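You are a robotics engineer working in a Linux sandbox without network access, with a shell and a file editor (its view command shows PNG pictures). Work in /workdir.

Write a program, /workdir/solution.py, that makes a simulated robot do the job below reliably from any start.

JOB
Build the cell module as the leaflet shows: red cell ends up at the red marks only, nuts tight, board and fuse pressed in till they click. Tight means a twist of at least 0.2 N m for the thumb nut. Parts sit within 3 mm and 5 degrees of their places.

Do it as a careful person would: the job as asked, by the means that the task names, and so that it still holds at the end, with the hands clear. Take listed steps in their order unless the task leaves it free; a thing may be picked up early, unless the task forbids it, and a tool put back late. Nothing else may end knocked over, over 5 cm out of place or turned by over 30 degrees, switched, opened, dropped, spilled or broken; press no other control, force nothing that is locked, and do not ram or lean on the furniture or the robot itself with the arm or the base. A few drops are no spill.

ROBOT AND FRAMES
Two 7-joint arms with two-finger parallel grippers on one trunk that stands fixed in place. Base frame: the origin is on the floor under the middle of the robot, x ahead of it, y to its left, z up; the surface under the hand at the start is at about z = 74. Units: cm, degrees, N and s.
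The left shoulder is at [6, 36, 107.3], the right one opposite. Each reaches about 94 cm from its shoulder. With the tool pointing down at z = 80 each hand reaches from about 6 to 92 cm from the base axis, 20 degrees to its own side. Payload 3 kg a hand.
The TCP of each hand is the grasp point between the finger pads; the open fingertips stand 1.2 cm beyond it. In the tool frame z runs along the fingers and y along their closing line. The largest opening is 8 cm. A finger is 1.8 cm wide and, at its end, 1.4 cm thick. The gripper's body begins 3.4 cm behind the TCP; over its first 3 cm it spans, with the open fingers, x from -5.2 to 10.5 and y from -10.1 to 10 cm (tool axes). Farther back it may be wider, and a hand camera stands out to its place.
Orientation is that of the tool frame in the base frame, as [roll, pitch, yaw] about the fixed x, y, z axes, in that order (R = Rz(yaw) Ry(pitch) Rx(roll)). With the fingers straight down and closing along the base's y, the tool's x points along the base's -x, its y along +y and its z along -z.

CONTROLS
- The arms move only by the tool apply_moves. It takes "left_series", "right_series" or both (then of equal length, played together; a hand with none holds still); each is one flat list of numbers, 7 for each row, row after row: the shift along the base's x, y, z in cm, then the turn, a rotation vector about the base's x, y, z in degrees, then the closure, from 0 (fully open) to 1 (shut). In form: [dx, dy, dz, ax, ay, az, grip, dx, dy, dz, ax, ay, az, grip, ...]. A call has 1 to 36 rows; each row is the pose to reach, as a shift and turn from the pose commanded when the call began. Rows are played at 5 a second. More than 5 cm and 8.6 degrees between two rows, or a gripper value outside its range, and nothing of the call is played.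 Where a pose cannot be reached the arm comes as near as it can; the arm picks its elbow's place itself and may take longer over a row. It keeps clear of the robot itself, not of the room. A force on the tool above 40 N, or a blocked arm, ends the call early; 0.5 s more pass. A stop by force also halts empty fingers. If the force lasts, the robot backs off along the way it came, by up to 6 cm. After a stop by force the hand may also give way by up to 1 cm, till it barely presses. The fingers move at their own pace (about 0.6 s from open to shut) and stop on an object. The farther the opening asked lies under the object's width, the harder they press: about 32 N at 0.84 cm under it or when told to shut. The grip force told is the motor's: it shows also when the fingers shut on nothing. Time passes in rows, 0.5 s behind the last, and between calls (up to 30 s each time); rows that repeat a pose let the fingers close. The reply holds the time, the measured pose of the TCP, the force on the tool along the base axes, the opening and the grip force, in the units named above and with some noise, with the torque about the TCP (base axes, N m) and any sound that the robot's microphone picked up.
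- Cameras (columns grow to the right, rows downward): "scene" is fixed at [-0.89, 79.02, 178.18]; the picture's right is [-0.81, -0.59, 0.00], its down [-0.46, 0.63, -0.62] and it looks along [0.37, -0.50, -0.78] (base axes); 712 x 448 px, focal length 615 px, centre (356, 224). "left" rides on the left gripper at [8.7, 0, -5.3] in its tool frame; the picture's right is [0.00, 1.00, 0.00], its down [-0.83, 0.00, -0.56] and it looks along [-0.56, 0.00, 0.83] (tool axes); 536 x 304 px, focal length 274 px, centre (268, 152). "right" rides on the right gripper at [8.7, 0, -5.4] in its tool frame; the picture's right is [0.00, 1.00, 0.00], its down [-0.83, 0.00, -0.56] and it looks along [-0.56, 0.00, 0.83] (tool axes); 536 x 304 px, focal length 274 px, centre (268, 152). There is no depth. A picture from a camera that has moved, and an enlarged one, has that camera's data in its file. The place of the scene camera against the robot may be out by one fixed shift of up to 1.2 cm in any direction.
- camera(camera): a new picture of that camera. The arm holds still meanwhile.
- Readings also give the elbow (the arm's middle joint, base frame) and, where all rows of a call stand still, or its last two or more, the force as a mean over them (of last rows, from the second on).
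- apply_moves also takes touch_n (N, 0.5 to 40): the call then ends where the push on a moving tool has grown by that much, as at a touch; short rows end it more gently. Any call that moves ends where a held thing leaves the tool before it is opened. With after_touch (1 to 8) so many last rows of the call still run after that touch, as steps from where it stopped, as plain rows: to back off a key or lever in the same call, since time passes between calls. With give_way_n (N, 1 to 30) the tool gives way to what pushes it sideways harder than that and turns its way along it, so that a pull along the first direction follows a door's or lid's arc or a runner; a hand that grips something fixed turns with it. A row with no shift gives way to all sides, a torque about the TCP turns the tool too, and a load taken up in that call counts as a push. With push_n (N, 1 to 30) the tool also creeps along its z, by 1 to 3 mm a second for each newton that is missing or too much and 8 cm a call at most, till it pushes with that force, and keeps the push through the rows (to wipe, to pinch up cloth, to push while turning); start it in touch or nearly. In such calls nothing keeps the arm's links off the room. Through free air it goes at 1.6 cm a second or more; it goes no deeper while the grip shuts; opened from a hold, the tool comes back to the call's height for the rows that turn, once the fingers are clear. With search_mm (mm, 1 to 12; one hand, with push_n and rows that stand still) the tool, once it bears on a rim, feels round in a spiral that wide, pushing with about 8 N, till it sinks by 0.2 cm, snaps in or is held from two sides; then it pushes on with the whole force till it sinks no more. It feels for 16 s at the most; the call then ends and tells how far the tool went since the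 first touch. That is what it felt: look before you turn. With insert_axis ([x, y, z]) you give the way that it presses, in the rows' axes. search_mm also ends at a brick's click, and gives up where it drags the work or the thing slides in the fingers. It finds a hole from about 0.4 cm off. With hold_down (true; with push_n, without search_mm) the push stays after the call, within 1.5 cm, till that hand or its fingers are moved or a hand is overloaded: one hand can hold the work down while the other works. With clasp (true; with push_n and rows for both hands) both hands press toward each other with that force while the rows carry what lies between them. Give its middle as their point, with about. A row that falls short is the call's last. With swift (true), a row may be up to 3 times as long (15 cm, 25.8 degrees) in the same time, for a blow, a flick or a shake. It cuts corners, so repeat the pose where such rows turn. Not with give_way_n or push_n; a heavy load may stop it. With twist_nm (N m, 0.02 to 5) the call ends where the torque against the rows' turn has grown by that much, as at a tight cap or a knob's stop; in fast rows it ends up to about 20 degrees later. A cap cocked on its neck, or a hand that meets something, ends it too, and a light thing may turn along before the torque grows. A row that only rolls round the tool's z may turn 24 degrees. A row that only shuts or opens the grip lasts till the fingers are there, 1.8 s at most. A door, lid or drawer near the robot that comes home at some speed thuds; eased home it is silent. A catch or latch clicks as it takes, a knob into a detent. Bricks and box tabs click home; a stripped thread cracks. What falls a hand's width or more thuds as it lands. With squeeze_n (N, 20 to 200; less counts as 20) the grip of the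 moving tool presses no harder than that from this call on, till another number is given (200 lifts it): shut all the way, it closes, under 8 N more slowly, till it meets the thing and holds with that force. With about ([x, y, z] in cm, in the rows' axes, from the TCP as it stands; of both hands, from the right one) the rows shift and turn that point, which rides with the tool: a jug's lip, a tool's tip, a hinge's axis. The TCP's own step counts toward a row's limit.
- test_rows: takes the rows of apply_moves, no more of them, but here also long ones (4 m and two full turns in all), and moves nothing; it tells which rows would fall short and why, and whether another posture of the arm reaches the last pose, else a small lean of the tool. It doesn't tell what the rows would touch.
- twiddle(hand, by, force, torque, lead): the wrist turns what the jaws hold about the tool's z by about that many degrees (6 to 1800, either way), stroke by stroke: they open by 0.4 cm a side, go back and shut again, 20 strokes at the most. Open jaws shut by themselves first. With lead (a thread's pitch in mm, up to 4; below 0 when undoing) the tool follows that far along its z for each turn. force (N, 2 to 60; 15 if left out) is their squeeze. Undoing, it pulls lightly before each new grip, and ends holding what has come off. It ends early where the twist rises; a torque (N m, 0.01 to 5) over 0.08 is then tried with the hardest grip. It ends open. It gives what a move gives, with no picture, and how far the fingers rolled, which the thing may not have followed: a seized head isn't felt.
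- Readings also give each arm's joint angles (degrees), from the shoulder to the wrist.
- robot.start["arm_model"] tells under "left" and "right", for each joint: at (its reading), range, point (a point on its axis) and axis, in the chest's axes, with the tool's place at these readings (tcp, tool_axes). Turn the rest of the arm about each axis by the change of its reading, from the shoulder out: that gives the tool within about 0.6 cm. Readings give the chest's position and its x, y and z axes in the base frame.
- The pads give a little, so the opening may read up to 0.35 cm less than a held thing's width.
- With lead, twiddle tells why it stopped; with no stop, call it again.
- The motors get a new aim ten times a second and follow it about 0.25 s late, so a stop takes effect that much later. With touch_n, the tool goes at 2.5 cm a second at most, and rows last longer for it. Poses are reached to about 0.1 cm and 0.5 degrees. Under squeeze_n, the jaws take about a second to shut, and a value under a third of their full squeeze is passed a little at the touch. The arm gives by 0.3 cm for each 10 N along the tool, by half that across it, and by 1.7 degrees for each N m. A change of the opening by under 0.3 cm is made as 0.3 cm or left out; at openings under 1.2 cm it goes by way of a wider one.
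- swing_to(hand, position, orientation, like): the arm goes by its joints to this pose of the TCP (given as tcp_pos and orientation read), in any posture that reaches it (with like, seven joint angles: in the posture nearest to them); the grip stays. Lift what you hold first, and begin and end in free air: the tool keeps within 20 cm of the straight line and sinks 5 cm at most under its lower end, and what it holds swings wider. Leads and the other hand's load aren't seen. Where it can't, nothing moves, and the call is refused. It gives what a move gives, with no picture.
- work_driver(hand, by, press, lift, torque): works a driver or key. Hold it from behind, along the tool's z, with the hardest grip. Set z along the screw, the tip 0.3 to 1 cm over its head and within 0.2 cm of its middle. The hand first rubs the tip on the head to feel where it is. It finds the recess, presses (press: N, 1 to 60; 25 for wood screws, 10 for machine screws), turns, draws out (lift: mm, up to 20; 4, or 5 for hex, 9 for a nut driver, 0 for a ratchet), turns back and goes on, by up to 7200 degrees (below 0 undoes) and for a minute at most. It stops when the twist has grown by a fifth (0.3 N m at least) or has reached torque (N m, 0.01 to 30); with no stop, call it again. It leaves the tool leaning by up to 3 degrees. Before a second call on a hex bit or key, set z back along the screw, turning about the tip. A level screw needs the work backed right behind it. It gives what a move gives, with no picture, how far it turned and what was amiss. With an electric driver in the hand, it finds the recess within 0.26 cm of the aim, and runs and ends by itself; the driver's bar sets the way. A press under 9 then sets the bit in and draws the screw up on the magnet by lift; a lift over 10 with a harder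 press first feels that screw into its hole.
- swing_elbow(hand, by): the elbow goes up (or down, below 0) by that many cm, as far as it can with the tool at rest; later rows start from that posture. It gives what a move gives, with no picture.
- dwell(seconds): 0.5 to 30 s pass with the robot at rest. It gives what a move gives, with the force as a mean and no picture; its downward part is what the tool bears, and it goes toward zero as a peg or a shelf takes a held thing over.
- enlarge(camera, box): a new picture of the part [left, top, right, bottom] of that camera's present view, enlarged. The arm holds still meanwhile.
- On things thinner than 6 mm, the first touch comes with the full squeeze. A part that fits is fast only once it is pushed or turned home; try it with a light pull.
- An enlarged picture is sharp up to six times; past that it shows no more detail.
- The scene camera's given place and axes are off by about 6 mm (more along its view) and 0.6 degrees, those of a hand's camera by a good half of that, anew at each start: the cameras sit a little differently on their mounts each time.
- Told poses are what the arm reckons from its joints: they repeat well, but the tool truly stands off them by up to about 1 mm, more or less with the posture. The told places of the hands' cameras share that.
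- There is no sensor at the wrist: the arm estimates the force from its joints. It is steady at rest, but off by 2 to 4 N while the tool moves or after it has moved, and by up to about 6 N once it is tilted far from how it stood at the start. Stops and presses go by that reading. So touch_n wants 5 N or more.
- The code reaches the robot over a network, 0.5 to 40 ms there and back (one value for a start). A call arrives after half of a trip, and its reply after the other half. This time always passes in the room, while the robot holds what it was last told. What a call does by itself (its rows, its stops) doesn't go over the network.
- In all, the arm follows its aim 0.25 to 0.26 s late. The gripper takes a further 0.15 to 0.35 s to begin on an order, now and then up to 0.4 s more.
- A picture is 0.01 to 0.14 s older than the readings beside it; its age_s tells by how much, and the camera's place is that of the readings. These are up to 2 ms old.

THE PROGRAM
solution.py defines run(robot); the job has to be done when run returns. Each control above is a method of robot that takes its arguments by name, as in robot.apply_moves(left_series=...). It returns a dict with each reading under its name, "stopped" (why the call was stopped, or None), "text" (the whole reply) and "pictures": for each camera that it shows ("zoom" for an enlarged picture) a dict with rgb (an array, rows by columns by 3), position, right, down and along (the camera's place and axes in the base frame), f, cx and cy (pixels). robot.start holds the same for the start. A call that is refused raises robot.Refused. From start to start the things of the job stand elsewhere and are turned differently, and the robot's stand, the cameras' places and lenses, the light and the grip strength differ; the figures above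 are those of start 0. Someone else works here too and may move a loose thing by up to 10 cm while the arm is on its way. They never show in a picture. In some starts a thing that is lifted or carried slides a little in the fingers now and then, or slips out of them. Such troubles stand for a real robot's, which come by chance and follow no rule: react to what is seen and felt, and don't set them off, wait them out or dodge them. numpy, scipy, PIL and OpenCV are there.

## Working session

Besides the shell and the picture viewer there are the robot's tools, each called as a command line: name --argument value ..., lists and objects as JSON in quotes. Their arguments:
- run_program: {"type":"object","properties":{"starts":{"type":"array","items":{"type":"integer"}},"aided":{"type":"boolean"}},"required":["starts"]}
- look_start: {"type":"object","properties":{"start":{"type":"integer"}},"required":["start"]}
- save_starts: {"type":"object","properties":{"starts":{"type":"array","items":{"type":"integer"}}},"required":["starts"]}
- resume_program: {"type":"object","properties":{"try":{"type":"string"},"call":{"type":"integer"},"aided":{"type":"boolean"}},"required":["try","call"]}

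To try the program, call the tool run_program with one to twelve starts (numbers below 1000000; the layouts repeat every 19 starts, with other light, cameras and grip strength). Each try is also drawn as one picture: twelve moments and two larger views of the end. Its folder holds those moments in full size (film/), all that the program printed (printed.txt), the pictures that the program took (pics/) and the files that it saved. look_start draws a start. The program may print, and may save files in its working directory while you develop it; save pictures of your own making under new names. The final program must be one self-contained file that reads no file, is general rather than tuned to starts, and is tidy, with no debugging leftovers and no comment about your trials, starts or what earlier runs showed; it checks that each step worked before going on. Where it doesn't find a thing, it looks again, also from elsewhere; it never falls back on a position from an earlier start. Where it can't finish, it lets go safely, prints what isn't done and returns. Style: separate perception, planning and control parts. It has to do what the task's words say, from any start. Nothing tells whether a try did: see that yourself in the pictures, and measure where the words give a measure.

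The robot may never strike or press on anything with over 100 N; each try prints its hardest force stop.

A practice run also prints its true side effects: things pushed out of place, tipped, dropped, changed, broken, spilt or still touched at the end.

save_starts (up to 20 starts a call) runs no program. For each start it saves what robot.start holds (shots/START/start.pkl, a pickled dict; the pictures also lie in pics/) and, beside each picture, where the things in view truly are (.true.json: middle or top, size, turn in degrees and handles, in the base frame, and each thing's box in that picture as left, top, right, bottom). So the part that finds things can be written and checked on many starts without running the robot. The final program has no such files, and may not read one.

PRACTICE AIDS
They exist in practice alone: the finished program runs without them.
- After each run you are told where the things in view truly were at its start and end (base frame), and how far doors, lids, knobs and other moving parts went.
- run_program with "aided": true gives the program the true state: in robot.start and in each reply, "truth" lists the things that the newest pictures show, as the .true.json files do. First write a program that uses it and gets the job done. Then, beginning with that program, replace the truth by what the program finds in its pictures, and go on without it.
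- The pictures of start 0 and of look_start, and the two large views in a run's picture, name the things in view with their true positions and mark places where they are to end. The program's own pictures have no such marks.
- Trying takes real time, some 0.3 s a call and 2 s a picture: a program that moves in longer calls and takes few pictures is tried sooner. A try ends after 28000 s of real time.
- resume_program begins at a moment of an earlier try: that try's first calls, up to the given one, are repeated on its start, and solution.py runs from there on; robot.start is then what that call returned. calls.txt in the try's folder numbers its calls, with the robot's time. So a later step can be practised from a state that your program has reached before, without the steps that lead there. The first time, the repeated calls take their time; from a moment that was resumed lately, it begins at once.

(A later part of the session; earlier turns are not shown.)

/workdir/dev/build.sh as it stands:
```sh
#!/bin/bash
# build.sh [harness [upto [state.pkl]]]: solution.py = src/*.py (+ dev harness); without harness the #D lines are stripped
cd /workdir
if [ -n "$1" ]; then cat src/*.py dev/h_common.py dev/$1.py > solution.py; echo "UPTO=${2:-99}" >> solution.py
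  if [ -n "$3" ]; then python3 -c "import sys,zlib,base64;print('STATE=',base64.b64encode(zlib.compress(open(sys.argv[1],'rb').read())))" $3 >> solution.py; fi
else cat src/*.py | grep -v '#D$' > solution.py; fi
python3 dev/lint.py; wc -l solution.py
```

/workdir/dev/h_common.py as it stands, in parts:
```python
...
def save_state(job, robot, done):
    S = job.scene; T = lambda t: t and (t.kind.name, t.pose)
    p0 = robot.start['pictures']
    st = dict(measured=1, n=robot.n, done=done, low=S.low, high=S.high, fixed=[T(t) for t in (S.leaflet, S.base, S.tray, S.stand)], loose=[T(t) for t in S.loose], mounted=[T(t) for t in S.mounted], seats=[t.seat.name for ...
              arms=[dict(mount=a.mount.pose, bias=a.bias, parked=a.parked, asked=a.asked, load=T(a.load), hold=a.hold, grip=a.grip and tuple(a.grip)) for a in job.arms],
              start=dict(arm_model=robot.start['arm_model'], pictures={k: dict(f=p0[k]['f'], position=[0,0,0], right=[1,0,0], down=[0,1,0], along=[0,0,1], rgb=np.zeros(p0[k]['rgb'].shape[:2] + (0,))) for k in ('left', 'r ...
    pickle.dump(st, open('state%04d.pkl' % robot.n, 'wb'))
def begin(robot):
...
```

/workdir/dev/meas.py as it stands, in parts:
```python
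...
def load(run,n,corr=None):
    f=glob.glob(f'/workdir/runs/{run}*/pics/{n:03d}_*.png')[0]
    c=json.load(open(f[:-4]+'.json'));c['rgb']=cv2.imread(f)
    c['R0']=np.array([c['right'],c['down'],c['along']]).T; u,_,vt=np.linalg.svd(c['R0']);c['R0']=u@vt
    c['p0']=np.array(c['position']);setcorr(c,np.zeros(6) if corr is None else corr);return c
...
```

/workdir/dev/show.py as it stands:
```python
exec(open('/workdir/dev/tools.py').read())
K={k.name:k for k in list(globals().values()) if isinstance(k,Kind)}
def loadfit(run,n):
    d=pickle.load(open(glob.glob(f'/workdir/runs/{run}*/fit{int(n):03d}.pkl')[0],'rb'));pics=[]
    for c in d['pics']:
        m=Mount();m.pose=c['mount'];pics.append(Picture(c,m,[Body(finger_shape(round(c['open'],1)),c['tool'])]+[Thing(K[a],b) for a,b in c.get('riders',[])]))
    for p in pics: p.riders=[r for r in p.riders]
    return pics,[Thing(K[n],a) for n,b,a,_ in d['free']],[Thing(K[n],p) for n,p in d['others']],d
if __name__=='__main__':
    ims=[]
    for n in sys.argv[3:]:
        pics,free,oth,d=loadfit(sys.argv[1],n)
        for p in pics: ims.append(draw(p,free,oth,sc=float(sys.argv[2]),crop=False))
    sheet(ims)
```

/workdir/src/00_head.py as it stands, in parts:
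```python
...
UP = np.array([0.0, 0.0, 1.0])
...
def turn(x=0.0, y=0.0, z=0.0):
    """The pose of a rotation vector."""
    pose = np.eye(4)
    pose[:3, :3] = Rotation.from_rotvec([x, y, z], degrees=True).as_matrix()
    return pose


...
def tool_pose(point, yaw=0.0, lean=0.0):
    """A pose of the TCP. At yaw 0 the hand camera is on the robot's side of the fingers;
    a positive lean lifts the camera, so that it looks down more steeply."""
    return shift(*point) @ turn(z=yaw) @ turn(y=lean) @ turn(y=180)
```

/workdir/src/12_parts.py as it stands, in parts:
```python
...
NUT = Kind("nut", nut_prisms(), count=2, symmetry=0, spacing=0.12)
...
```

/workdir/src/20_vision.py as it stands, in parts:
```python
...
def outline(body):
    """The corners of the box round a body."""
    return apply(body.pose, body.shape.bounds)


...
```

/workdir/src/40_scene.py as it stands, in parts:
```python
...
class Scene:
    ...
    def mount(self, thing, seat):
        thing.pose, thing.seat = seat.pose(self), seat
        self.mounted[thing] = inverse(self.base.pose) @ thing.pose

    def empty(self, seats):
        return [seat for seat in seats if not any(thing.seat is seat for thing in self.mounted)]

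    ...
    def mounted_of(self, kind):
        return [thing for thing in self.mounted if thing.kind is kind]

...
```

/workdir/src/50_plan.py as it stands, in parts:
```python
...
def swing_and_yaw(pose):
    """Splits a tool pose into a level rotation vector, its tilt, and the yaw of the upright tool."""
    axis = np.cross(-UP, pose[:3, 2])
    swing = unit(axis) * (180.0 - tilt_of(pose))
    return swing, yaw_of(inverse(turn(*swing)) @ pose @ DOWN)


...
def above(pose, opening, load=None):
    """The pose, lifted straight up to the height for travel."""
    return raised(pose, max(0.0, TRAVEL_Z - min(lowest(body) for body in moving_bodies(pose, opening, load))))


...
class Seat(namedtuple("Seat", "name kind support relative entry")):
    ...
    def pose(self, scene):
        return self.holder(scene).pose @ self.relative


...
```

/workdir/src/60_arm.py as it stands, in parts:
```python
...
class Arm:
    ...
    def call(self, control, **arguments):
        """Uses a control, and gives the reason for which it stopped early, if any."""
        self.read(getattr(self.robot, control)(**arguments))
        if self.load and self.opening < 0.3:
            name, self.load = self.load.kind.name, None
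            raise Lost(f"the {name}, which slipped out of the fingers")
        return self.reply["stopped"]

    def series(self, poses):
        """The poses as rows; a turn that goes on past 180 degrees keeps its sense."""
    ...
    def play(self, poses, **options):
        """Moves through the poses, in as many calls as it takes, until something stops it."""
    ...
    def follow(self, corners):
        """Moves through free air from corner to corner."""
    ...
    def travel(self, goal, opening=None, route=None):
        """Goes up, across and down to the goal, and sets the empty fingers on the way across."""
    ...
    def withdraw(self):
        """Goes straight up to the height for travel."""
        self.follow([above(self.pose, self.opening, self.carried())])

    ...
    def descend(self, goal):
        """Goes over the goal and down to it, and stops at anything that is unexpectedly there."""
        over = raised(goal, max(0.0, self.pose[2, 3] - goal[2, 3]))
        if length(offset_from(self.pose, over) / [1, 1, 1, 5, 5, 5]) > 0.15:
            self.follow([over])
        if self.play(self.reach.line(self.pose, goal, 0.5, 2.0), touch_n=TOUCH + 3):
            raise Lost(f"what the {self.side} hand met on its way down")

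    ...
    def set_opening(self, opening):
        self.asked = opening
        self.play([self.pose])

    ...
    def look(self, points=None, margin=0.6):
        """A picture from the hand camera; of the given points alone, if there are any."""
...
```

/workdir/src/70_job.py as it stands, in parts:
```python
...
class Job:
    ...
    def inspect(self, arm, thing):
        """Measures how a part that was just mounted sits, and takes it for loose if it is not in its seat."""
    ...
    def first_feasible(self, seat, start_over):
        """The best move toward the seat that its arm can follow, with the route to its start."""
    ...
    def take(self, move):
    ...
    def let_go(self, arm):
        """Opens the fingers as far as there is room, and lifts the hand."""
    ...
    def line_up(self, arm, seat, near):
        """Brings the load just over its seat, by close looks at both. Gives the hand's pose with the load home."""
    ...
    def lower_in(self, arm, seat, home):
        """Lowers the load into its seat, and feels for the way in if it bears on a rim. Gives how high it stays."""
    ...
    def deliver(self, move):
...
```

resume_program --try "025_start9" --call 590 --aided true

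```text
start 9: the program ran to its end; ended at 1043 s after 48 calls; force stops 0; side effects: none; picture: runs/026_start9/film.png
truly, at the start (base frame, cm): battery base middle [60.4, -12.4, 79.4], turned -82.0 degrees; battery cell middle [53.6, 27.3, 77.5], turned 33.0 degrees; battery cell middle [49.0, 10.9, 77.9], turned 142.0 degrees; battery cell middle [63.9, 12.3, 77.9], turned -171.0 degrees; battery cell middle [53.6, 15.3, 77.9], turned -124.0 degrees; battery cell middle [46.1, 31.9, 77.5], turned 157.0 degrees; battery cell middle [59.3, 7.8, 77.9], turned -30.0 degrees; battery cell middle [54.3, 7.3, 77.9], turned 17.0 degrees; battery cell middle [59.6, 31.1, 77.5], turned 133.0 degrees; battery cell middle [49.4, 6.9, 77.9], turned 111.0 degrees; battery cell middle [64.3, 8.3, 77.9], turned 158.0 degrees; battery cell middle [54.0, 11.3, 77.9], turned -155.0 degrees; battery cell middle [48.6, 14.8, 77.9], turned -108.0 degrees; battery cell middle [58.2, 19.8, 77.9], turned -61.0 degrees; long contact strip middle [42.2, -22.9, 74.7], turned 98.0 degrees; short contact strip middle [46.5, -41.0, 74.7], turned 131.0 degrees
truly, at the end (base frame, cm): battery base middle [60.4, -12.4, 79.4], turned -83.0 degrees; battery cell middle [57.6, -5.3, 78.2], turned -20.0 degrees; battery cell middle [58.5, -12.7, 78.2], turned 134.0 degrees; battery cell middle [59.5, -20.1, 78.2], turned 167.0 degrees; battery cell middle [59.1, -17.7, 78.2], turned -52.0 degrees; battery cell middle [58.2, -10.2, 78.2], turned 10.0 degrees; battery cell middle [57.8, -7.7, 78.2], turned -161.0 degrees; battery cell middle [58.8, -15.1, 78.2], turned -130.0 degrees; long contact strip middle [58.5, -12.7, 81.8], turned -83.0 degrees; clamp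 bar middle [60.5, -12.4, 83.6], turned -83.0 degrees; thumb nut middle [61.7, -22.6, 84.1], turned -129.0 degrees; thumb nut middle [59.1, -2.3, 84.1], turned -102.0 degrees; protection board middle [64.6, -31.3, 74.6], turned -90.0 degrees; fuse middle [78.1, -49.7, 74.4], turned 82.0 degrees; module leaflet middle [77.9, -9.0, 87.3], turned -90.0 degrees; cell holder middle [56.3, 13.6, 74.7], turned -85.0 degrees
8.0, 0), ('thumb nut', [59.1, -2.3, 84.2], -108.0, 0)]
roll 70 yaw -9.8 [-0.02  0.   -0.05] [1.8, 3.0, 1.1] [0.06, -0.15, 0.35] 2.48 None None 998.5
roll 80 yaw -20.2 [-0.02  0.   -0.05] [-1.4, 1.9, 1.6] [-0.01, -0.2, 0.17] 2.48 None None 999.6
  T [('battery b', [60.4, -12.5, 79.4], -82.0, 0), ('clamp bar', [60.5, -12.4, 83.6], -82.0, 1), ('thumb nut', [61.7, -22.6, 84.1], -129.0, 0), ('thumb nut', [59.1, -2.3, 84.2], -108.0, 0)]
open yaw -20.2 [-0.02  0.   -0.05] [-1.5, 1.2, 1.6] [-0.03, -0.17, 0.11] 3.99 None None 1000.8
  T [('battery b', [60.4, -12.5, 79.4], -82.0, 0), ('clamp bar', [60.5, -12.4, 83.6], -82.0, 1), ('thumb nut', [61.7, -22.6, 84.1], -129.0, 0), ('thumb nut', [59.1, -2.3, 84.2], -108.0, 0)]
  T [('battery b', [60.4, -12.5, 79.4], -82.0, 0), ('clamp bar', [60.5, -12.4, 83.6], -82.0, 1), ('thumb nut', [61.7, -22.6, 84.1], -129.0, 0), ('thumb nut', [59.1, -2.3, 84.2], -108.0, 0)]
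stroke yaw -59.7 [ 0.02 -0.09 -0.05] [-3.4, -1.1, 1.4] [-0.11, -0.21, 0.09] 2.48 None None 1012.1
  T [('battery b', [60.4, -12.5, 79.4], -82.0, 0), ('clamp bar', [60.5, -12.4, 83.6], -82.0, 1), ('thumb nut', [61.7, -22.6, 84.1], -129.0, 0), ('thumb nut', [59.1, -2.3, 84.2], 132.0, 0)]
stroke yaw -59.8 [ 0.   -0.08 -0.04] [-3.0, 0.0, 1.8] [-0.19, -0.06, 0.21] 2.48 None None 1022.6
  T [('battery b', [60.4, -12.4, 79.4], -82.0, 0), ('clamp bar', [60.5, -12.4, 83.6], -82.0, 0), ('thumb nut', [61.7, -22.6, 84.1], -129.0, 0), ('thumb nut', [59.1, -2.3, 84.2], 13.0, 0)]
stroke yaw -59.8 [ 0.   -0.05 -0.01] [-1.3, 0.0, 1.6] [0.12, -0.15, 0.16] 2.45 None None 1033.5
  T [('battery b', [60.4, -12.4, 79.4], -83.0, 0), ('clamp bar', [60.5, -12.4, 83.6], -83.0, 0), ('thumb nut', [61.7, -22.6, 84.1], -129.0, 0), ('thumb nut', [59.1, -2.3, 84.1], -105.0, 0)]
   call 634 apply_moves STOP stopped in row 3 (right hand): the torque grew by the amount asked; the commanded pose is now the measured one | sound None
stroke yaw 51.1 [-0.01 -0.08  0.05] [-1.4, 1.2, 0.9] [-0.17, -0.24, 0.15] 2.48 None None 1040.9
  T [('battery b', [60.4, -12.4, 79.4], -83.0, 0), ('clamp bar', [60.5, -12.4, 83.6], -83.0, 0), ('thumb nut', [61.7, -22.6, 84.1], -129.0, 0), ('thumb nut', [59.1, -2.3, 84.1], -102.0, 0)]
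open yaw 51.1 [-0.01 -0.08  0.05] [-0.9, 1.3, 0.2] [-0.08, -0.22, 0.14] 3.99 None None 1042.1
  T [('battery b', [60.4, -12.4, 79.4], -83.0, 0), ('clamp bar', [60.5, -12.4, 83.6], -83.0, 0), ('thumb nut', [61.7, -22.6, 84.1], -129.0, 0), ('thumb nut', [59.1, -2.3, 84.1], -102.0, 0)]
call 638
```

```bash
cd /workdir; cat runs/026_start9/printed.txt | cut -c1-230
```

```text
  T [('battery b', [60.4, -12.4, 79.4], -82.0, 0), ('clamp bar', [60.4, -12.4, 83.6], -83.0, 0), ('thumb nut', [61.7, -22.5, 84.2], -99.0, 0), ('thumb nut', [59.1, -2.3, 84.2], -108.0, 0)]
   call 595 twiddle STOP it turns too hard, or the strokes slip, at about 0.25 N m | sound None
twiddle yaw 4.8 [-0.01  0.01 -0.07] [-1.7, 0.5, 2.2] [0.06, -0.36, -0.01] 3.95 390.0 5 986.9
  T [('battery b', [60.4, -12.5, 79.4], -82.0, 0), ('clamp bar', [60.5, -12.5, 83.6], -82.0, 1), ('thumb nut', [61.8, -22.6, 84.1], -123.0, 0), ('thumb nut', [59.1, -2.3, 84.2], -108.0, 0)]
shut yaw 60.1 [-0.02 -0.01 -0.04] [-2.2, 1.3, 0.9] [-0.19, -0.35, 0.01] 2.45 None None 990.6
roll 10 yaw 50.5 [-0.02 -0.01 -0.04] [-1.3, 1.6, 1.2] [-0.05, -0.11, 0.2] 2.45 None None 991.7
roll 20 yaw 39.8 [-0.03 -0.01 -0.05] [-1.3, 2.7, 0.5] [-0.19, -0.3, 0.13] 2.48 None None 992.8
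  T [('battery b', [60.4, -12.5, 79.4], -82.0, 0), ('clamp bar', [60.5, -12.4, 83.6], -82.0, 1), ('thumb nut', [61.7, -22.6, 84.1], -125.0, 0), ('thumb nut', [59.1, -2.3, 84.2], -108.0, 0)]
roll 30 yaw 30.4 [-0.04 -0.01 -0.05] [-0.9, 0.8, -0.8] [0.03, -0.09, 0.15] 2.48 None None 994.0
roll 40 yaw 19.9 [-0.04  0.   -0.05] [-1.3, 1.7, 1.6] [-0.12, -0.17, 0.09] 2.48 None None 995.1
  T [('battery b', [60.4, -12.5, 79.4], -82.0, 0), ('clamp bar', [60.5, -12.4, 83.6], -82.0, 1), ('thumb nut', [61.7, -22.6, 84.1], -127.0, 0), ('thumb nut', [59.1, -2.3, 84.2], -108.0, 0)]
roll 50 yaw 10.1 [ 0.03  0.01 -0.05] [-1.3, 2.1, 0.5] [-0.04, -0.17, 0.22] 2.45 None None 996.2
roll 60 yaw 0.2 [ 0.    0.   -0.05] [-0.6, 4.0, 0.5] [-0.15, -0.37, 0.21] 2.45 None None 997.4
  T [('battery b', [60.4, -12.5, 79.4], -82.0, 0), ('clamp bar', [60.5, -12.4, 83.6], -82.0, 1), ('thumb nut', [61.7, -22.6, 84.1], -128.0, 0), ('thumb nut', [59.1, -2.3, 84.2], -108.0, 0)]
roll 70 yaw -9.8 [-0.02  0.   -0.05] [1.8, 3.0, 1.1] [0.06, -0.15, 0.35] 2.48 None None 998.5
roll 80 yaw -20.2 [-0.02  0.   -0.05] [-1.4, 1.9, 1.6] [-0.01, -0.2, 0.17] 2.48 None None 999.6
  T [('battery b', [60.4, -12.5, 79.4], -82.0, 0), ('clamp bar', [60.5, -12.4, 83.6], -82.0, 1), ('thumb nut', [61.7, -22.6, 84.1], -129.0, 0), ('thumb nut', [59.1, -2.3, 84.2], -108.0, 0)]
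open yaw -20.2 [-0.02  0.   -0.05] [-1.5, 1.2, 1.6] [-0.03, -0.17, 0.11] 3.99 None None 1000.8
  T [('battery b', [60.4, -12.5, 79.4], -82.0, 0), ('clamp bar', [60.5, -12.4, 83.6], -82.0, 1), ('thumb nut', [61.7, -22.6, 84.1], -129.0, 0), ('thumb nut', [59.1, -2.3, 84.2], -108.0, 0)]
  T [('battery b', [60.4, -12.5, 79.4], -82.0, 0), ('clamp bar', [60.5, -12.4, 83.6], -82.0, 1), ('thumb nut', [61.7, -22.6, 84.1], -129.0, 0), ('thumb nut', [59.1, -2.3, 84.2], -108.0, 0)]
stroke yaw -59.7 [ 0.02 -0.09 -0.05] [-3.4, -1.1, 1.4] [-0.11, -0.21, 0.09] 2.48 None None 1012.1
  T [('battery b', [60.4, -12.5, 79.4], -82.0, 0), ('clamp bar', [60.5, -12.4, 83.6], -82.0, 1), ('thumb nut', [61.7, -22.6, 84.1], -129.0, 0), ('thumb nut', [59.1, -2.3, 84.2], 132.0, 0)]
stroke yaw -59.8 [ 0.   -0.08 -0.04] [-3.0, 0.0, 1.8] [-0.19, -0.06, 0.21] 2.48 None None 1022.6
  T [('battery b', [60.4, -12.4, 79.4], -82.0, 0), ('clamp bar', [60.5, -12.4, 83.6], -82.0, 0), ('thumb nut', [61.7, -22.6, 84.1], -129.0, 0), ('thumb nut', [59.1, -2.3, 84.2], 13.0, 0)]
stroke yaw -59.8 [ 0.   -0.05 -0.01] [-1.3, 0.0, 1.6] [0.12, -0.15, 0.16] 2.45 None None 1033.5
  T [('battery b', [60.4, -12.4, 79.4], -83.0, 0), ('clamp bar', [60.5, -12.4, 83.6], -83.0, 0), ('thumb nut', [61.7, -22.6, 84.1], -129.0, 0), ('thumb nut', [59.1, -2.3, 84.1], -105.0, 0)]
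   call 634 apply_moves STOP stopped in row 3 (right hand): the torque grew by the amount asked; the commanded pose is now the measured one | sound None
stroke yaw 51.1 [-0.01 -0.08  0.05] [-1.4, 1.2, 0.9] [-0.17, -0.24, 0.15] 2.48 None None 1040.9
  T [('battery b', [60.4, -12.4, 79.4], -83.0, 0), ('clamp bar', [60.5, -12.4, 83.6], -83.0, 0), ('thumb nut', [61.7, -22.6, 84.1], -129.0, 0), ('thumb nut', [59.1, -2.3, 84.1], -102.0, 0)]
open yaw 51.1 [-0.01 -0.08  0.05] [-0.9, 1.3, 0.2] [-0.08, -0.22, 0.14] 3.99 None None 1042.1
  T [('battery b', [60.4, -12.4, 79.4], -83.0, 0), ('clamp bar', [60.5, -12.4, 83.6], -83.0, 0), ('thumb nut', [61.7, -22.6, 84.1], -129.0, 0), ('thumb nut', [59.1, -2.3, 84.1], -102.0, 0)]
call 638
```

```bash
cd /workdir; cat > dev/h3.py <<'EOF'
def run(robot):
    robot,job,done=begin(robot);arm=job.arms[1]
    def tr(arm):
        robot.camera(camera=arm.side); return [(t['centre'][:2],t['yaw']) for t in robot.last.get('truth',[]) if t['name'] in('thumb nut','battery base')]
    def st(arm): return ['%.1f'%swing_and_yaw(arm.pose)[1],arm.reply[arm.side+'_moment'][2],arm.opening,arm.reply[arm.side+'_finger_force']]
    nut=job.scene.mounted_of(NUT)[0];home=tool_pose(nut.position+1.45*UP,70.0)
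    arm.travel(above(home,4.0),4.0);p=arm.pose
    for th in (0.05,0.1,0.15,0.2,0.25):
        s=arm.call('apply_moves',**arm.series([p@turn(z=6*i) for i in range(1,11)]),twist_nm=th);print('free',th,bool(s),st(arm));arm.follow([p])
    arm.descend(home);print(tr(arm))
    for step,th in ((6,0.3),(6,0.35),(6,0.4),(6,0.5),(6,0.6),(20,0.5),(20,0.7)):
        arm.set_opening(0.0);p=arm.pose
        s=arm.call('apply_moves',**arm.series([p@turn(z=step*i) for i in range(1,60//step+1)]),twist_nm=th);a=st(arm)
        ms=[]
        for i in range(4): arm.call('dwell',seconds=0.5);ms.append(arm.reply[arm.side+'_moment'][2])
        arm.set_opening(4.0);mo=[]
        for i in range(4): arm.call('dwell',seconds=0.5);mo.append(arm.reply[arm.side+'_moment'][2])
        print('nut',step,th,bool(s),a,ms,mo,tr(arm));arm.follow([p])
    for th in (0.2,0.3):
        arm.call('twiddle',hand=arm.side,by=60,force=60,lead=1.0,torque=th);print('twiddle',th,arm.reply['stopped'],arm.reply.get('fingers rolled'),tr(arm))
    arm.asked=4.0;arm.withdraw()
    save_state(job,robot,0);print('call',robot.n)
EOF
dev/build.sh h3 99 runs/026_start9/state0638.pkl
```

```text
2005 solution.py
```

resume_program --try "026_start9" --call 638 --aided true

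```text
start 9: the program ran to its end; ended at 1199 s after 110 calls; force stops 0; side effects: none; picture: runs/027_start9/film.png
truly, at the start (base frame, cm): battery base middle [60.4, -12.4, 79.4], turned -82.0 degrees; battery cell middle [53.6, 27.3, 77.5], turned 33.0 degrees; battery cell middle [49.0, 10.9, 77.9], turned 142.0 degrees; battery cell middle [63.9, 12.3, 77.9], turned -171.0 degrees; battery cell middle [53.6, 15.3, 77.9], turned -124.0 degrees; battery cell middle [46.1, 31.9, 77.5], turned 157.0 degrees; battery cell middle [59.3, 7.8, 77.9], turned -30.0 degrees; battery cell middle [54.3, 7.3, 77.9], turned 17.0 degrees; battery cell middle [59.6, 31.1, 77.5], turned 133.0 degrees; battery cell middle [49.4, 6.9, 77.9], turned 111.0 degrees; battery cell middle [64.3, 8.3, 77.9], turned 158.0 degrees; battery cell middle [54.0, 11.3, 77.9], turned -155.0 degrees; battery cell middle [48.6, 14.8, 77.9], turned -108.0 degrees; battery cell middle [58.2, 19.8, 77.9], turned -61.0 degrees; long contact strip middle [42.2, -22.9, 74.7], turned 98.0 degrees; short contact strip middle [46.5, -41.0, 74.7], turned 131.0 degrees
truly, at the end (base frame, cm): battery base middle [60.4, -12.4, 79.4], turned -83.0 degrees; battery cell middle [57.6, -5.2, 78.2], turned -21.0 degrees; battery cell middle [58.5, -12.7, 78.2], turned 134.0 degrees; battery cell middle [59.5, -20.1, 78.2], turned 167.0 degrees; battery cell middle [59.1, -17.6, 78.2], turned -52.0 degrees; battery cell middle [58.2, -10.1, 78.2], turned 10.0 degrees; battery cell middle [61.4, -4.8, 78.2], turned 121.0 degrees; battery cell middle [57.8, -7.7, 78.2], turned -161.0 degrees; battery cell middle [58.8, -15.1, 78.2], turned -130.0 degrees; long contact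 strip middle [58.5, -12.6, 81.8], turned -83.0 degrees; clamp bar middle [60.5, -12.4, 83.6], turned -83.0 degrees; thumb nut middle [61.7, -22.5, 84.1], turned -129.0 degrees; thumb nut middle [59.1, -2.3, 84.1], turned -108.0 degrees; protection board middle [64.6, -31.3, 74.6], turned -90.0 degrees; fuse middle [78.1, -49.7, 74.4], turned 82.0 degrees; module leaflet middle [77.9, -9.0, 87.3], turned -90.0 degrees
]
   call 643 apply_moves STOP stopped in row 4 (right hand): the torque grew by the amount asked; the commanded pose is now the measured one | sound None
free 0.1 True ['49.4', 0.06, 3.99, 0.0]
free 0.15 False ['9.6', -0.05, 3.99, 0.0]
   call 647 apply_moves STOP stopped in row 8 (right hand): the torque grew by the amount asked; the commanded pose is now the measured one | sound None
free 0.2 True ['24.7', 0.15, 3.99, 0.1]
free 0.25 False ['10.1', 0.04, 3.99, 0.0]
[([60.4, -12.4], -83.0), ([61.7, -22.6], -129.0), ([59.1, -2.3], -102.0)]
   call 654 apply_moves STOP stopped in row 3 (right hand): the torque grew by the amount asked; the commanded pose is now the measured one | sound None
nut 6 0.3 True ['57.3', -0.01, 2.48, 27.9] [0.02, 0.04, 0.03, 0.04] [0.06, 0.05, 0.03, 0.04] [([60.4, -12.4], -83.0), ([61.7, -22.6], -129.0), ([59.1, -2.3], -107.0)]
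   call 667 apply_moves STOP stopped in row 4 (right hand): the torque grew by the amount asked; the commanded pose is now the measured one | sound None
nut 6 0.35 True ['54.9', -0.04, 2.48, 27.9] [0.01, 0.0, 0.02, 0.01] [0.02, 0.03, 0.04, 0.02] [([60.4, -12.4], -83.0), ([61.7, -22.6], -129.0), ([59.1, -2.3], -108.0)]
   call 680 apply_moves STOP stopped in row 10 (right hand): the torque grew by the amount asked; the commanded pose is now the measured one | sound None
nut 6 0.4 True ['10.8', 0.0, 2.48, 27.7] [0.06, 0.08, 0.08, 0.08] [0.1, 0.12, 0.11, 0.12] [([60.4, -12.4], -83.0), ([61.7, -22.6], -129.0), ([59.1, -2.3], -108.0)]
nut 6 0.5 False ['10.1', 0.26, 2.48, 27.6] [0.23, 0.21, 0.2, 0.16] [0.04, 0.04, 0.06, 0.04] [([60.4, -12.4], -83.0), ([61.7, -22.5], -129.0), ([59.1, -2.3], -108.0)]
nut 6 0.6 False ['9.8', 0.21, 2.48, 28.6] [0.24, 0.22, 0.2, 0.19] [0.05, 0.03, 0.03, 0.03] [([60.4, -12.4], -83.0), ([61.7, -22.5], -129.0), ([59.1, -2.3], -108.0)]
nut 20 0.5 False ['9.9', 0.19, 2.48, 27.7] [0.13, 0.09, 0.09, 0.1] [0.13, 0.11, 0.1, 0.1] [([60.4, -12.4], -83.0), ([61.7, -22.5], -129.0), ([59.1, -2.3], -108.0)]
nut 20 0.7 False ['10.0', 0.32, 2.48, 27.6] [0.3, 0.25, 0.28, 0.28] [0.1, 0.1, 0.1, 0.11] [([60.4, -12.4], -83.0), ([61.7, -22.5], -129.0), ([59.1, -2.3], -108.0)]
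   call 744 twiddle STOP the twist at the wrist rose to the torque asked for | sound None
twiddle 0.2 the twist at the wrist rose to the torque asked for 2.0 [([60.4, -12.4], -83.0), ([61.7, -22.5], -129.0), ([59.1, -2.3], -106.0)]
twiddle 0.3 None 60.0 [([60.4, -12.4], -83.0), ([61.7, -22.5], -129.0), ([59.1, -2.3], -108.0)]
call 748
```

```bash
cd /workdir; grep -v STOP runs/027_start9/printed.txt | cut -c1-230
```

```text
free 0.05 True ['51.6', 0.02, 3.99, 0.0]
free 0.1 True ['49.4', 0.06, 3.99, 0.0]
free 0.15 False ['9.6', -0.05, 3.99, 0.0]
free 0.2 True ['24.7', 0.15, 3.99, 0.1]
free 0.25 False ['10.1', 0.04, 3.99, 0.0]
[([60.4, -12.4], -83.0), ([61.7, -22.6], -129.0), ([59.1, -2.3], -102.0)]
nut 6 0.3 True ['57.3', -0.01, 2.48, 27.9] [0.02, 0.04, 0.03, 0.04] [0.06, 0.05, 0.03, 0.04] [([60.4, -12.4], -83.0), ([61.7, -22.6], -129.0), ([59.1, -2.3], -107.0)]
nut 6 0.35 True ['54.9', -0.04, 2.48, 27.9] [0.01, 0.0, 0.02, 0.01] [0.02, 0.03, 0.04, 0.02] [([60.4, -12.4], -83.0), ([61.7, -22.6], -129.0), ([59.1, -2.3], -108.0)]
nut 6 0.4 True ['10.8', 0.0, 2.48, 27.7] [0.06, 0.08, 0.08, 0.08] [0.1, 0.12, 0.11, 0.12] [([60.4, -12.4], -83.0), ([61.7, -22.6], -129.0), ([59.1, -2.3], -108.0)]
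nut 6 0.5 False ['10.1', 0.26, 2.48, 27.6] [0.23, 0.21, 0.2, 0.16] [0.04, 0.04, 0.06, 0.04] [([60.4, -12.4], -83.0), ([61.7, -22.5], -129.0), ([59.1, -2.3], -108.0)]
nut 6 0.6 False ['9.8', 0.21, 2.48, 28.6] [0.24, 0.22, 0.2, 0.19] [0.05, 0.03, 0.03, 0.03] [([60.4, -12.4], -83.0), ([61.7, -22.5], -129.0), ([59.1, -2.3], -108.0)]
nut 20 0.5 False ['9.9', 0.19, 2.48, 27.7] [0.13, 0.09, 0.09, 0.1] [0.13, 0.11, 0.1, 0.1] [([60.4, -12.4], -83.0), ([61.7, -22.5], -129.0), ([59.1, -2.3], -108.0)]
nut 20 0.7 False ['10.0', 0.32, 2.48, 27.6] [0.3, 0.25, 0.28, 0.28] [0.1, 0.1, 0.1, 0.11] [([60.4, -12.4], -83.0), ([61.7, -22.5], -129.0), ([59.1, -2.3], -108.0)]
twiddle 0.2 the twist at the wrist rose to the torque asked for 2.0 [([60.4, -12.4], -83.0), ([61.7, -22.5], -129.0), ([59.1, -2.3], -106.0)]
twiddle 0.3 None 60.0 [([60.4, -12.4], -83.0), ([61.7, -22.5], -129.0), ([59.1, -2.3], -108.0)]
call 748
```

```bash
cd /workdir
cat > dev/h3.py <<'EOF'
def run(robot):
    robot,job,done=begin(robot)
    def tr(arm):
        robot.camera(camera=arm.side); return [(t['name'][:6],t['centre'],t['yaw'],t['tilt'],t['foot_top_z']) for t in robot.last.get('truth',[]) if t['name'] in('protection board','fuse','clamp bar')]
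    def st(arm): return arm.pose[:3,3]-home[:3,3],arm.reply[arm.side+'_wrist_force'],arm.opening,{k:v for k,v in arm.reply.items() if not k.startswith(('left','right','chest','pic','truth','text'))}
    seat=job.scene.empty(job.seats)[0]
    move=job.first_feasible(seat,False);arm=move.arm
    while move.seat is not seat:
        job.take(move);job.deliver(move);move=job.first_feasible(seat,False);arm=move.arm
    job.take(move);home=job.line_up(arm,seat,move.place);save_state(job,robot,0);print('call',robot.n,tr(arm))
    job.lower_in(arm,seat,home);print(st(arm),tr(arm));arm.look(outline(arm.load))
    for f in (8,14,20,26,30):
        arm.play([arm.pose]*8,push_n=f,insert_axis=[0,0,-1.0]);print(f,st(arm),tr(arm))
        if 'click' in arm.reply['text']: print(arm.reply['text'][-300:]);break
    arm.look(outline(arm.load))
    thing=job.let_go(arm);job.scene.mount(thing,seat);job.inspect(arm,thing);print(tr(arm))
    save_state(job,robot,0);print('call',robot.n)
EOF
dev/build.sh h3 99 runs/026_start9/state0638.pkl
```

```text
2000 solution.py
```

resume_program --try "026_start9" --call 638 --aided true

```text
start 9: the program crashed; ended at 1060 s after 16 calls; force stops 0; side effects: pack bms is still touched; picture: runs/028_start9/film.png
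truly, at the start (base frame, cm): battery base middle [60.4, -12.4, 79.4], turned -82.0 degrees; battery cell middle [53.6, 27.3, 77.5], turned 33.0 degrees; battery cell middle [49.0, 10.9, 77.9], turned 142.0 degrees; battery cell middle [63.9, 12.3, 77.9], turned -171.0 degrees; battery cell middle [53.6, 15.3, 77.9], turned -124.0 degrees; battery cell middle [46.1, 31.9, 77.5], turned 157.0 degrees; battery cell middle [59.3, 7.8, 77.9], turned -30.0 degrees; battery cell middle [54.3, 7.3, 77.9], turned 17.0 degrees; battery cell middle [59.6, 31.1, 77.5], turned 133.0 degrees; battery cell middle [49.4, 6.9, 77.9], turned 111.0 degrees; battery cell middle [64.3, 8.3, 77.9], turned 158.0 degrees; battery cell middle [54.0, 11.3, 77.9], turned -155.0 degrees; battery cell middle [48.6, 14.8, 77.9], turned -108.0 degrees; battery cell middle [58.2, 19.8, 77.9], turned -61.0 degrees; long contact strip middle [42.2, -22.9, 74.7], turned 98.0 degrees; short contact strip middle [46.5, -41.0, 74.7], turned 131.0 degrees
truly, at the end (base frame, cm): battery base middle [60.4, -12.4, 79.4], turned -83.0 degrees; battery cell middle [57.6, -5.3, 78.2], turned -20.0 degrees; battery cell middle [58.5, -12.7, 78.2], turned 134.0 degrees; battery cell middle [59.5, -20.1, 78.2], turned 167.0 degrees; battery cell middle [59.1, -17.7, 78.2], turned -52.0 degrees; battery cell middle [58.2, -10.2, 78.2], turned 10.0 degrees; battery cell middle [57.8, -7.7, 78.2], turned -161.0 degrees; battery cell middle [58.8, -15.1, 78.2], turned -130.0 degrees; long contact strip middle [58.5, -12.7, 81.8], turned -83.0 degrees; clamp bar middle [60.5, -12.4, 83.6], turned -83.0 degrees; thumb nut middle [61.7, -22.6, 84.1], turned -129.0 degrees; thumb nut middle [59.1, -2.3,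 84.1], turned -102.0 degrees; protection board middle [60.0, -33.1, 86.7], turned -92.0 degrees; fuse middle [78.1, -49.7, 74.4], turned 82.0 degrees; fuse block middle [65.0, -44.0, 74.8], turned -90.0 degrees; module leaflet middle [77.9, -9.0, 87.3], turned -90.0 degrees
  [1]  look board 1 strange 0.0 share 0.52 [0.02 0.02 0.01] [ 64.51 -31.17  73.95] 0
  gripped right 3.36 [3.2 0.  1.2] (0, 3.3, 180, 0, 0, 0, 0.0, 1.0666666666666667) [ 0.02  0.   -0.  ]
  [2]  hold 0.45 [-0.01 -0.   -0.04] [-0.08  0.01  0.07]
  [3]  hold 0.22 [-0.24  0.02 -0.34] [  0.57 -13.36   0.07]
Traceback (most recent call last):
  File "solution.py", line 1990, in run
    job.take(move);job.deliver(move);move=job.first_feasible(seat,False);arm=move.arm
                   ~~~~~~~~~~~^^^^^^
  File "solution.py", line 1879, in deliver
    return self.put_down(arm, move.goal, move.place)
           ~~~~~~~~~~~~~^^^^^^^^^^^^^^^^^^^^^^^^^^^^
  File "solution.py", line 1839, in put_down
    self.check_hold(arm)
    ~~~~~~~~~~~~~~~^^^^^
  File "solution.py", line 1744, in check_hold
    raise Lost(f"the {load.kind.name} in the fingers")
<run_path>.Lost: the board in the fingers
```

```bash
cd /workdir; cat runs/028_start9/printed.txt | cut -c1-420; python3 dev/show.py 028_start9 1.2 1 2 3 4
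```

```text
  [1]  look board 1 strange 0.0 share 0.52 [0.02 0.02 0.01] [ 64.51 -31.17  73.95] 0
  gripped right 3.36 [3.2 0.  1.2] (0, 3.3, 180, 0, 0, 0, 0.0, 1.0666666666666667) [ 0.02  0.   -0.  ]
  [2]  hold 0.45 [-0.01 -0.   -0.04] [-0.08  0.01  0.07]
  [3]  hold 0.22 [-0.24  0.02 -0.34] [  0.57 -13.36   0.07]
Traceback (most recent call last):
  File "solution.py", line 1990, in run
    job.take(move);job.deliver(move);move=job.first_feasible(seat,False);arm=move.arm
                   ~~~~~~~~~~~^^^^^^
  File "solution.py", line 1879, in deliver
    return self.put_down(arm, move.goal, move.place)
           ~~~~~~~~~~~~~^^^^^^^^^^^^^^^^^^^^^^^^^^^^
  File "solution.py", line 1839, in put_down
    self.check_hold(arm)
    ~~~~~~~~~~~~~~~^^^^^
  File "solution.py", line 1744, in check_hold
    raise Lost(f"the {load.kind.name} in the fingers")
<run_path>.Lost: the board in the fingersTraceback (most recent call last):
  File "/workdir/dev/show.py", line 12, in <module>
    pics,free,oth,d=loadfit(sys.argv[1],n)
                    ~~~~~~~^^^^^^^^^^^^^^^
  File "/workdir/dev/show.py", line 4, in loadfit
    d=pickle.load(open(glob.glob(f'/workdir/runs/{run}*/fit{int(n):03d}.pkl')[0],'rb'));pics=[]
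                       ~~~~~~~~~~~~~~~~~~~~~~~~~~~~~~~~~~~~~~~~~~~~~~~~~~~~~~^^^
IndexError: list index out of range
```

View /workdir/v/a.png

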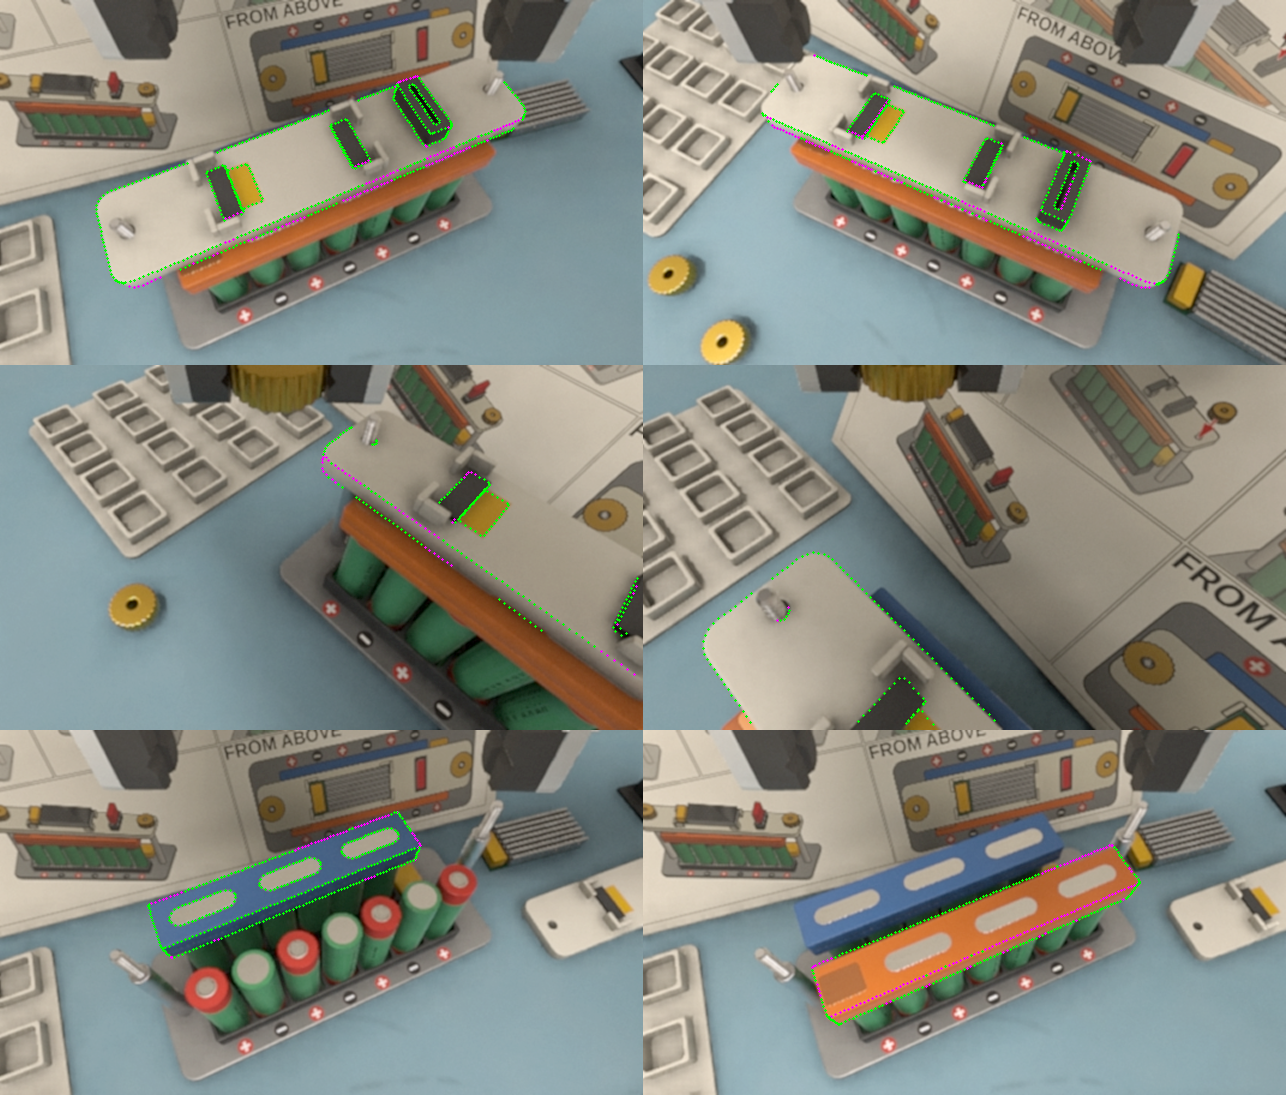

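```bash
cd /workdir; sed -i 's/^if __name__==.__main__.:/&\n    os.system("rm -f \/workdir\/v\/a.png")/' dev/show.py; python3 dev/show.py 028_start9 1.5 1 2
```

```text
(no output)
```

View /workdir/v/a.png

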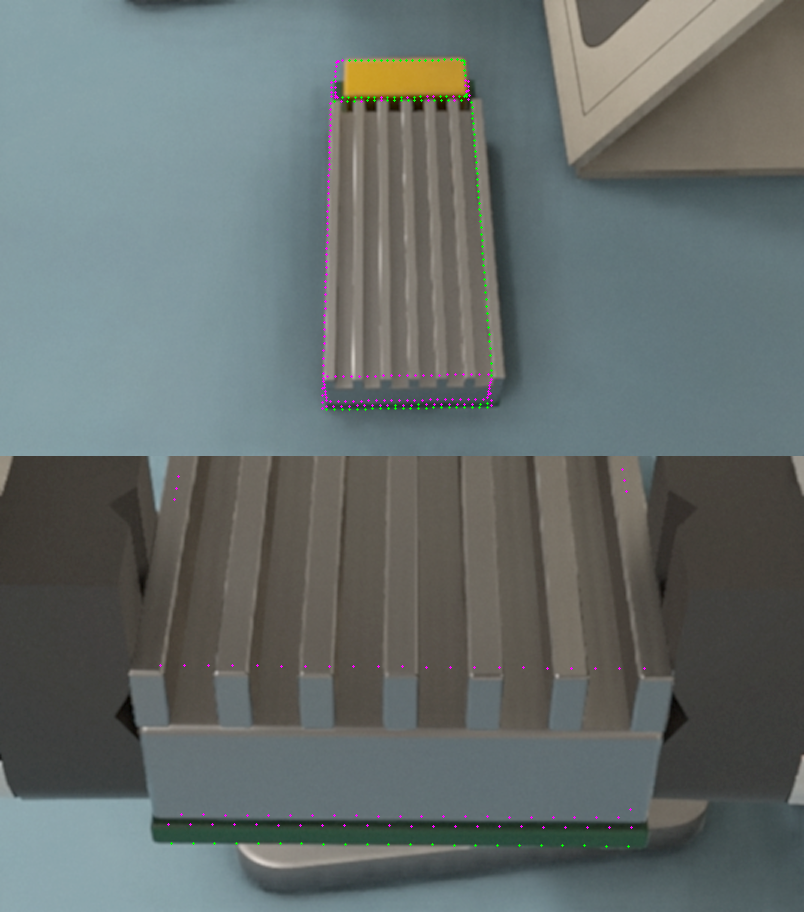

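```bash
cd /workdir; python3 - <<'EOF'
import pickle
L=pickle.load(open('runs/008_start13/log.pkl','rb'))
print(type(L),[(t,s,p['rgb'].shape[:2],round(p['f'])) for t,s,p in L])
EOF
ls runs/008_start13 dev
```

```text
<class 'list'> [('fuse', 'right', (304, 536), 1230), ('fuse', 'right', (304, 536), 1230), ('fuse', 'right', (304, 536), 1230), ('fuse', 'right', (304, 536), 1230), ('stand', 'right', (304, 536), 1094), ('stand', 'right', (304, 536), 1094), ('stand', 'right', (304, 536), 1094), ('stand', 'right', (304, 536), 1094), ('board', 'right', (304, 536), 820), ('board', 'right', (304, 536), 820), ('board', 'right', (304, 536), 820), ('board', 'right', (304, 536), 820), ('bar', 'right', (304, 536), 438), ('bar', 'right', (304, 536), 438), ('bar', 'right', (304, 536), 438), ('bar', 'right', (304, 536), 438), ('short', 'right', (304, 536), 547), ('short', 'right', (304, 536), 547), ('short', 'right', (304, 536), 547), ('short', 'right', (304, 536), 547), ('long', 'right', (304, 536), 492), ('long', 'right', (304, 536), 492), ('long', 'right', (304, 536), 492), ('long', 'right', (304, 536), 492), ('nut', 'left', (304, 536), 1094), ('nut', 'left', (304, 536), 1094), ('nut', 'left', (304, 536), 1094), ('tray', 'left', (304, 536), 410), ('tray', 'left', (304, 536), 410), ('tray', 'left', (304, 536), 410), ('cell', 'left', (304, 536), 766), ('cell', 'left', (304, 536), 766), ('cell', 'left', (304, 536), 766), ('leaf', 'left', (304, 536), 274), ('leaf', 'left', (304, 536), 274), ('leaf', 'left', (304, 536), 274)]
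dev:
build.sh
h1.py
h2.py
h3.py
h4.py
h_common.py
lib0.py
lint.py
m1r.pkl
m2.py
m3.py
m_base.py
meas.py
mont.py
s1.py
s2.py
scenes.pkl
show.py
t_ba.py
t_base.py
t_cell.py
t_col.py
t_fing.py
t_plan.py
t_ref.py
t_scenes.py
t_survey.py
t_x.py
tools.py

runs/008_start13:
calls.txt
film
film.png
log.pkl
pics
printed.txt
solution.py
```

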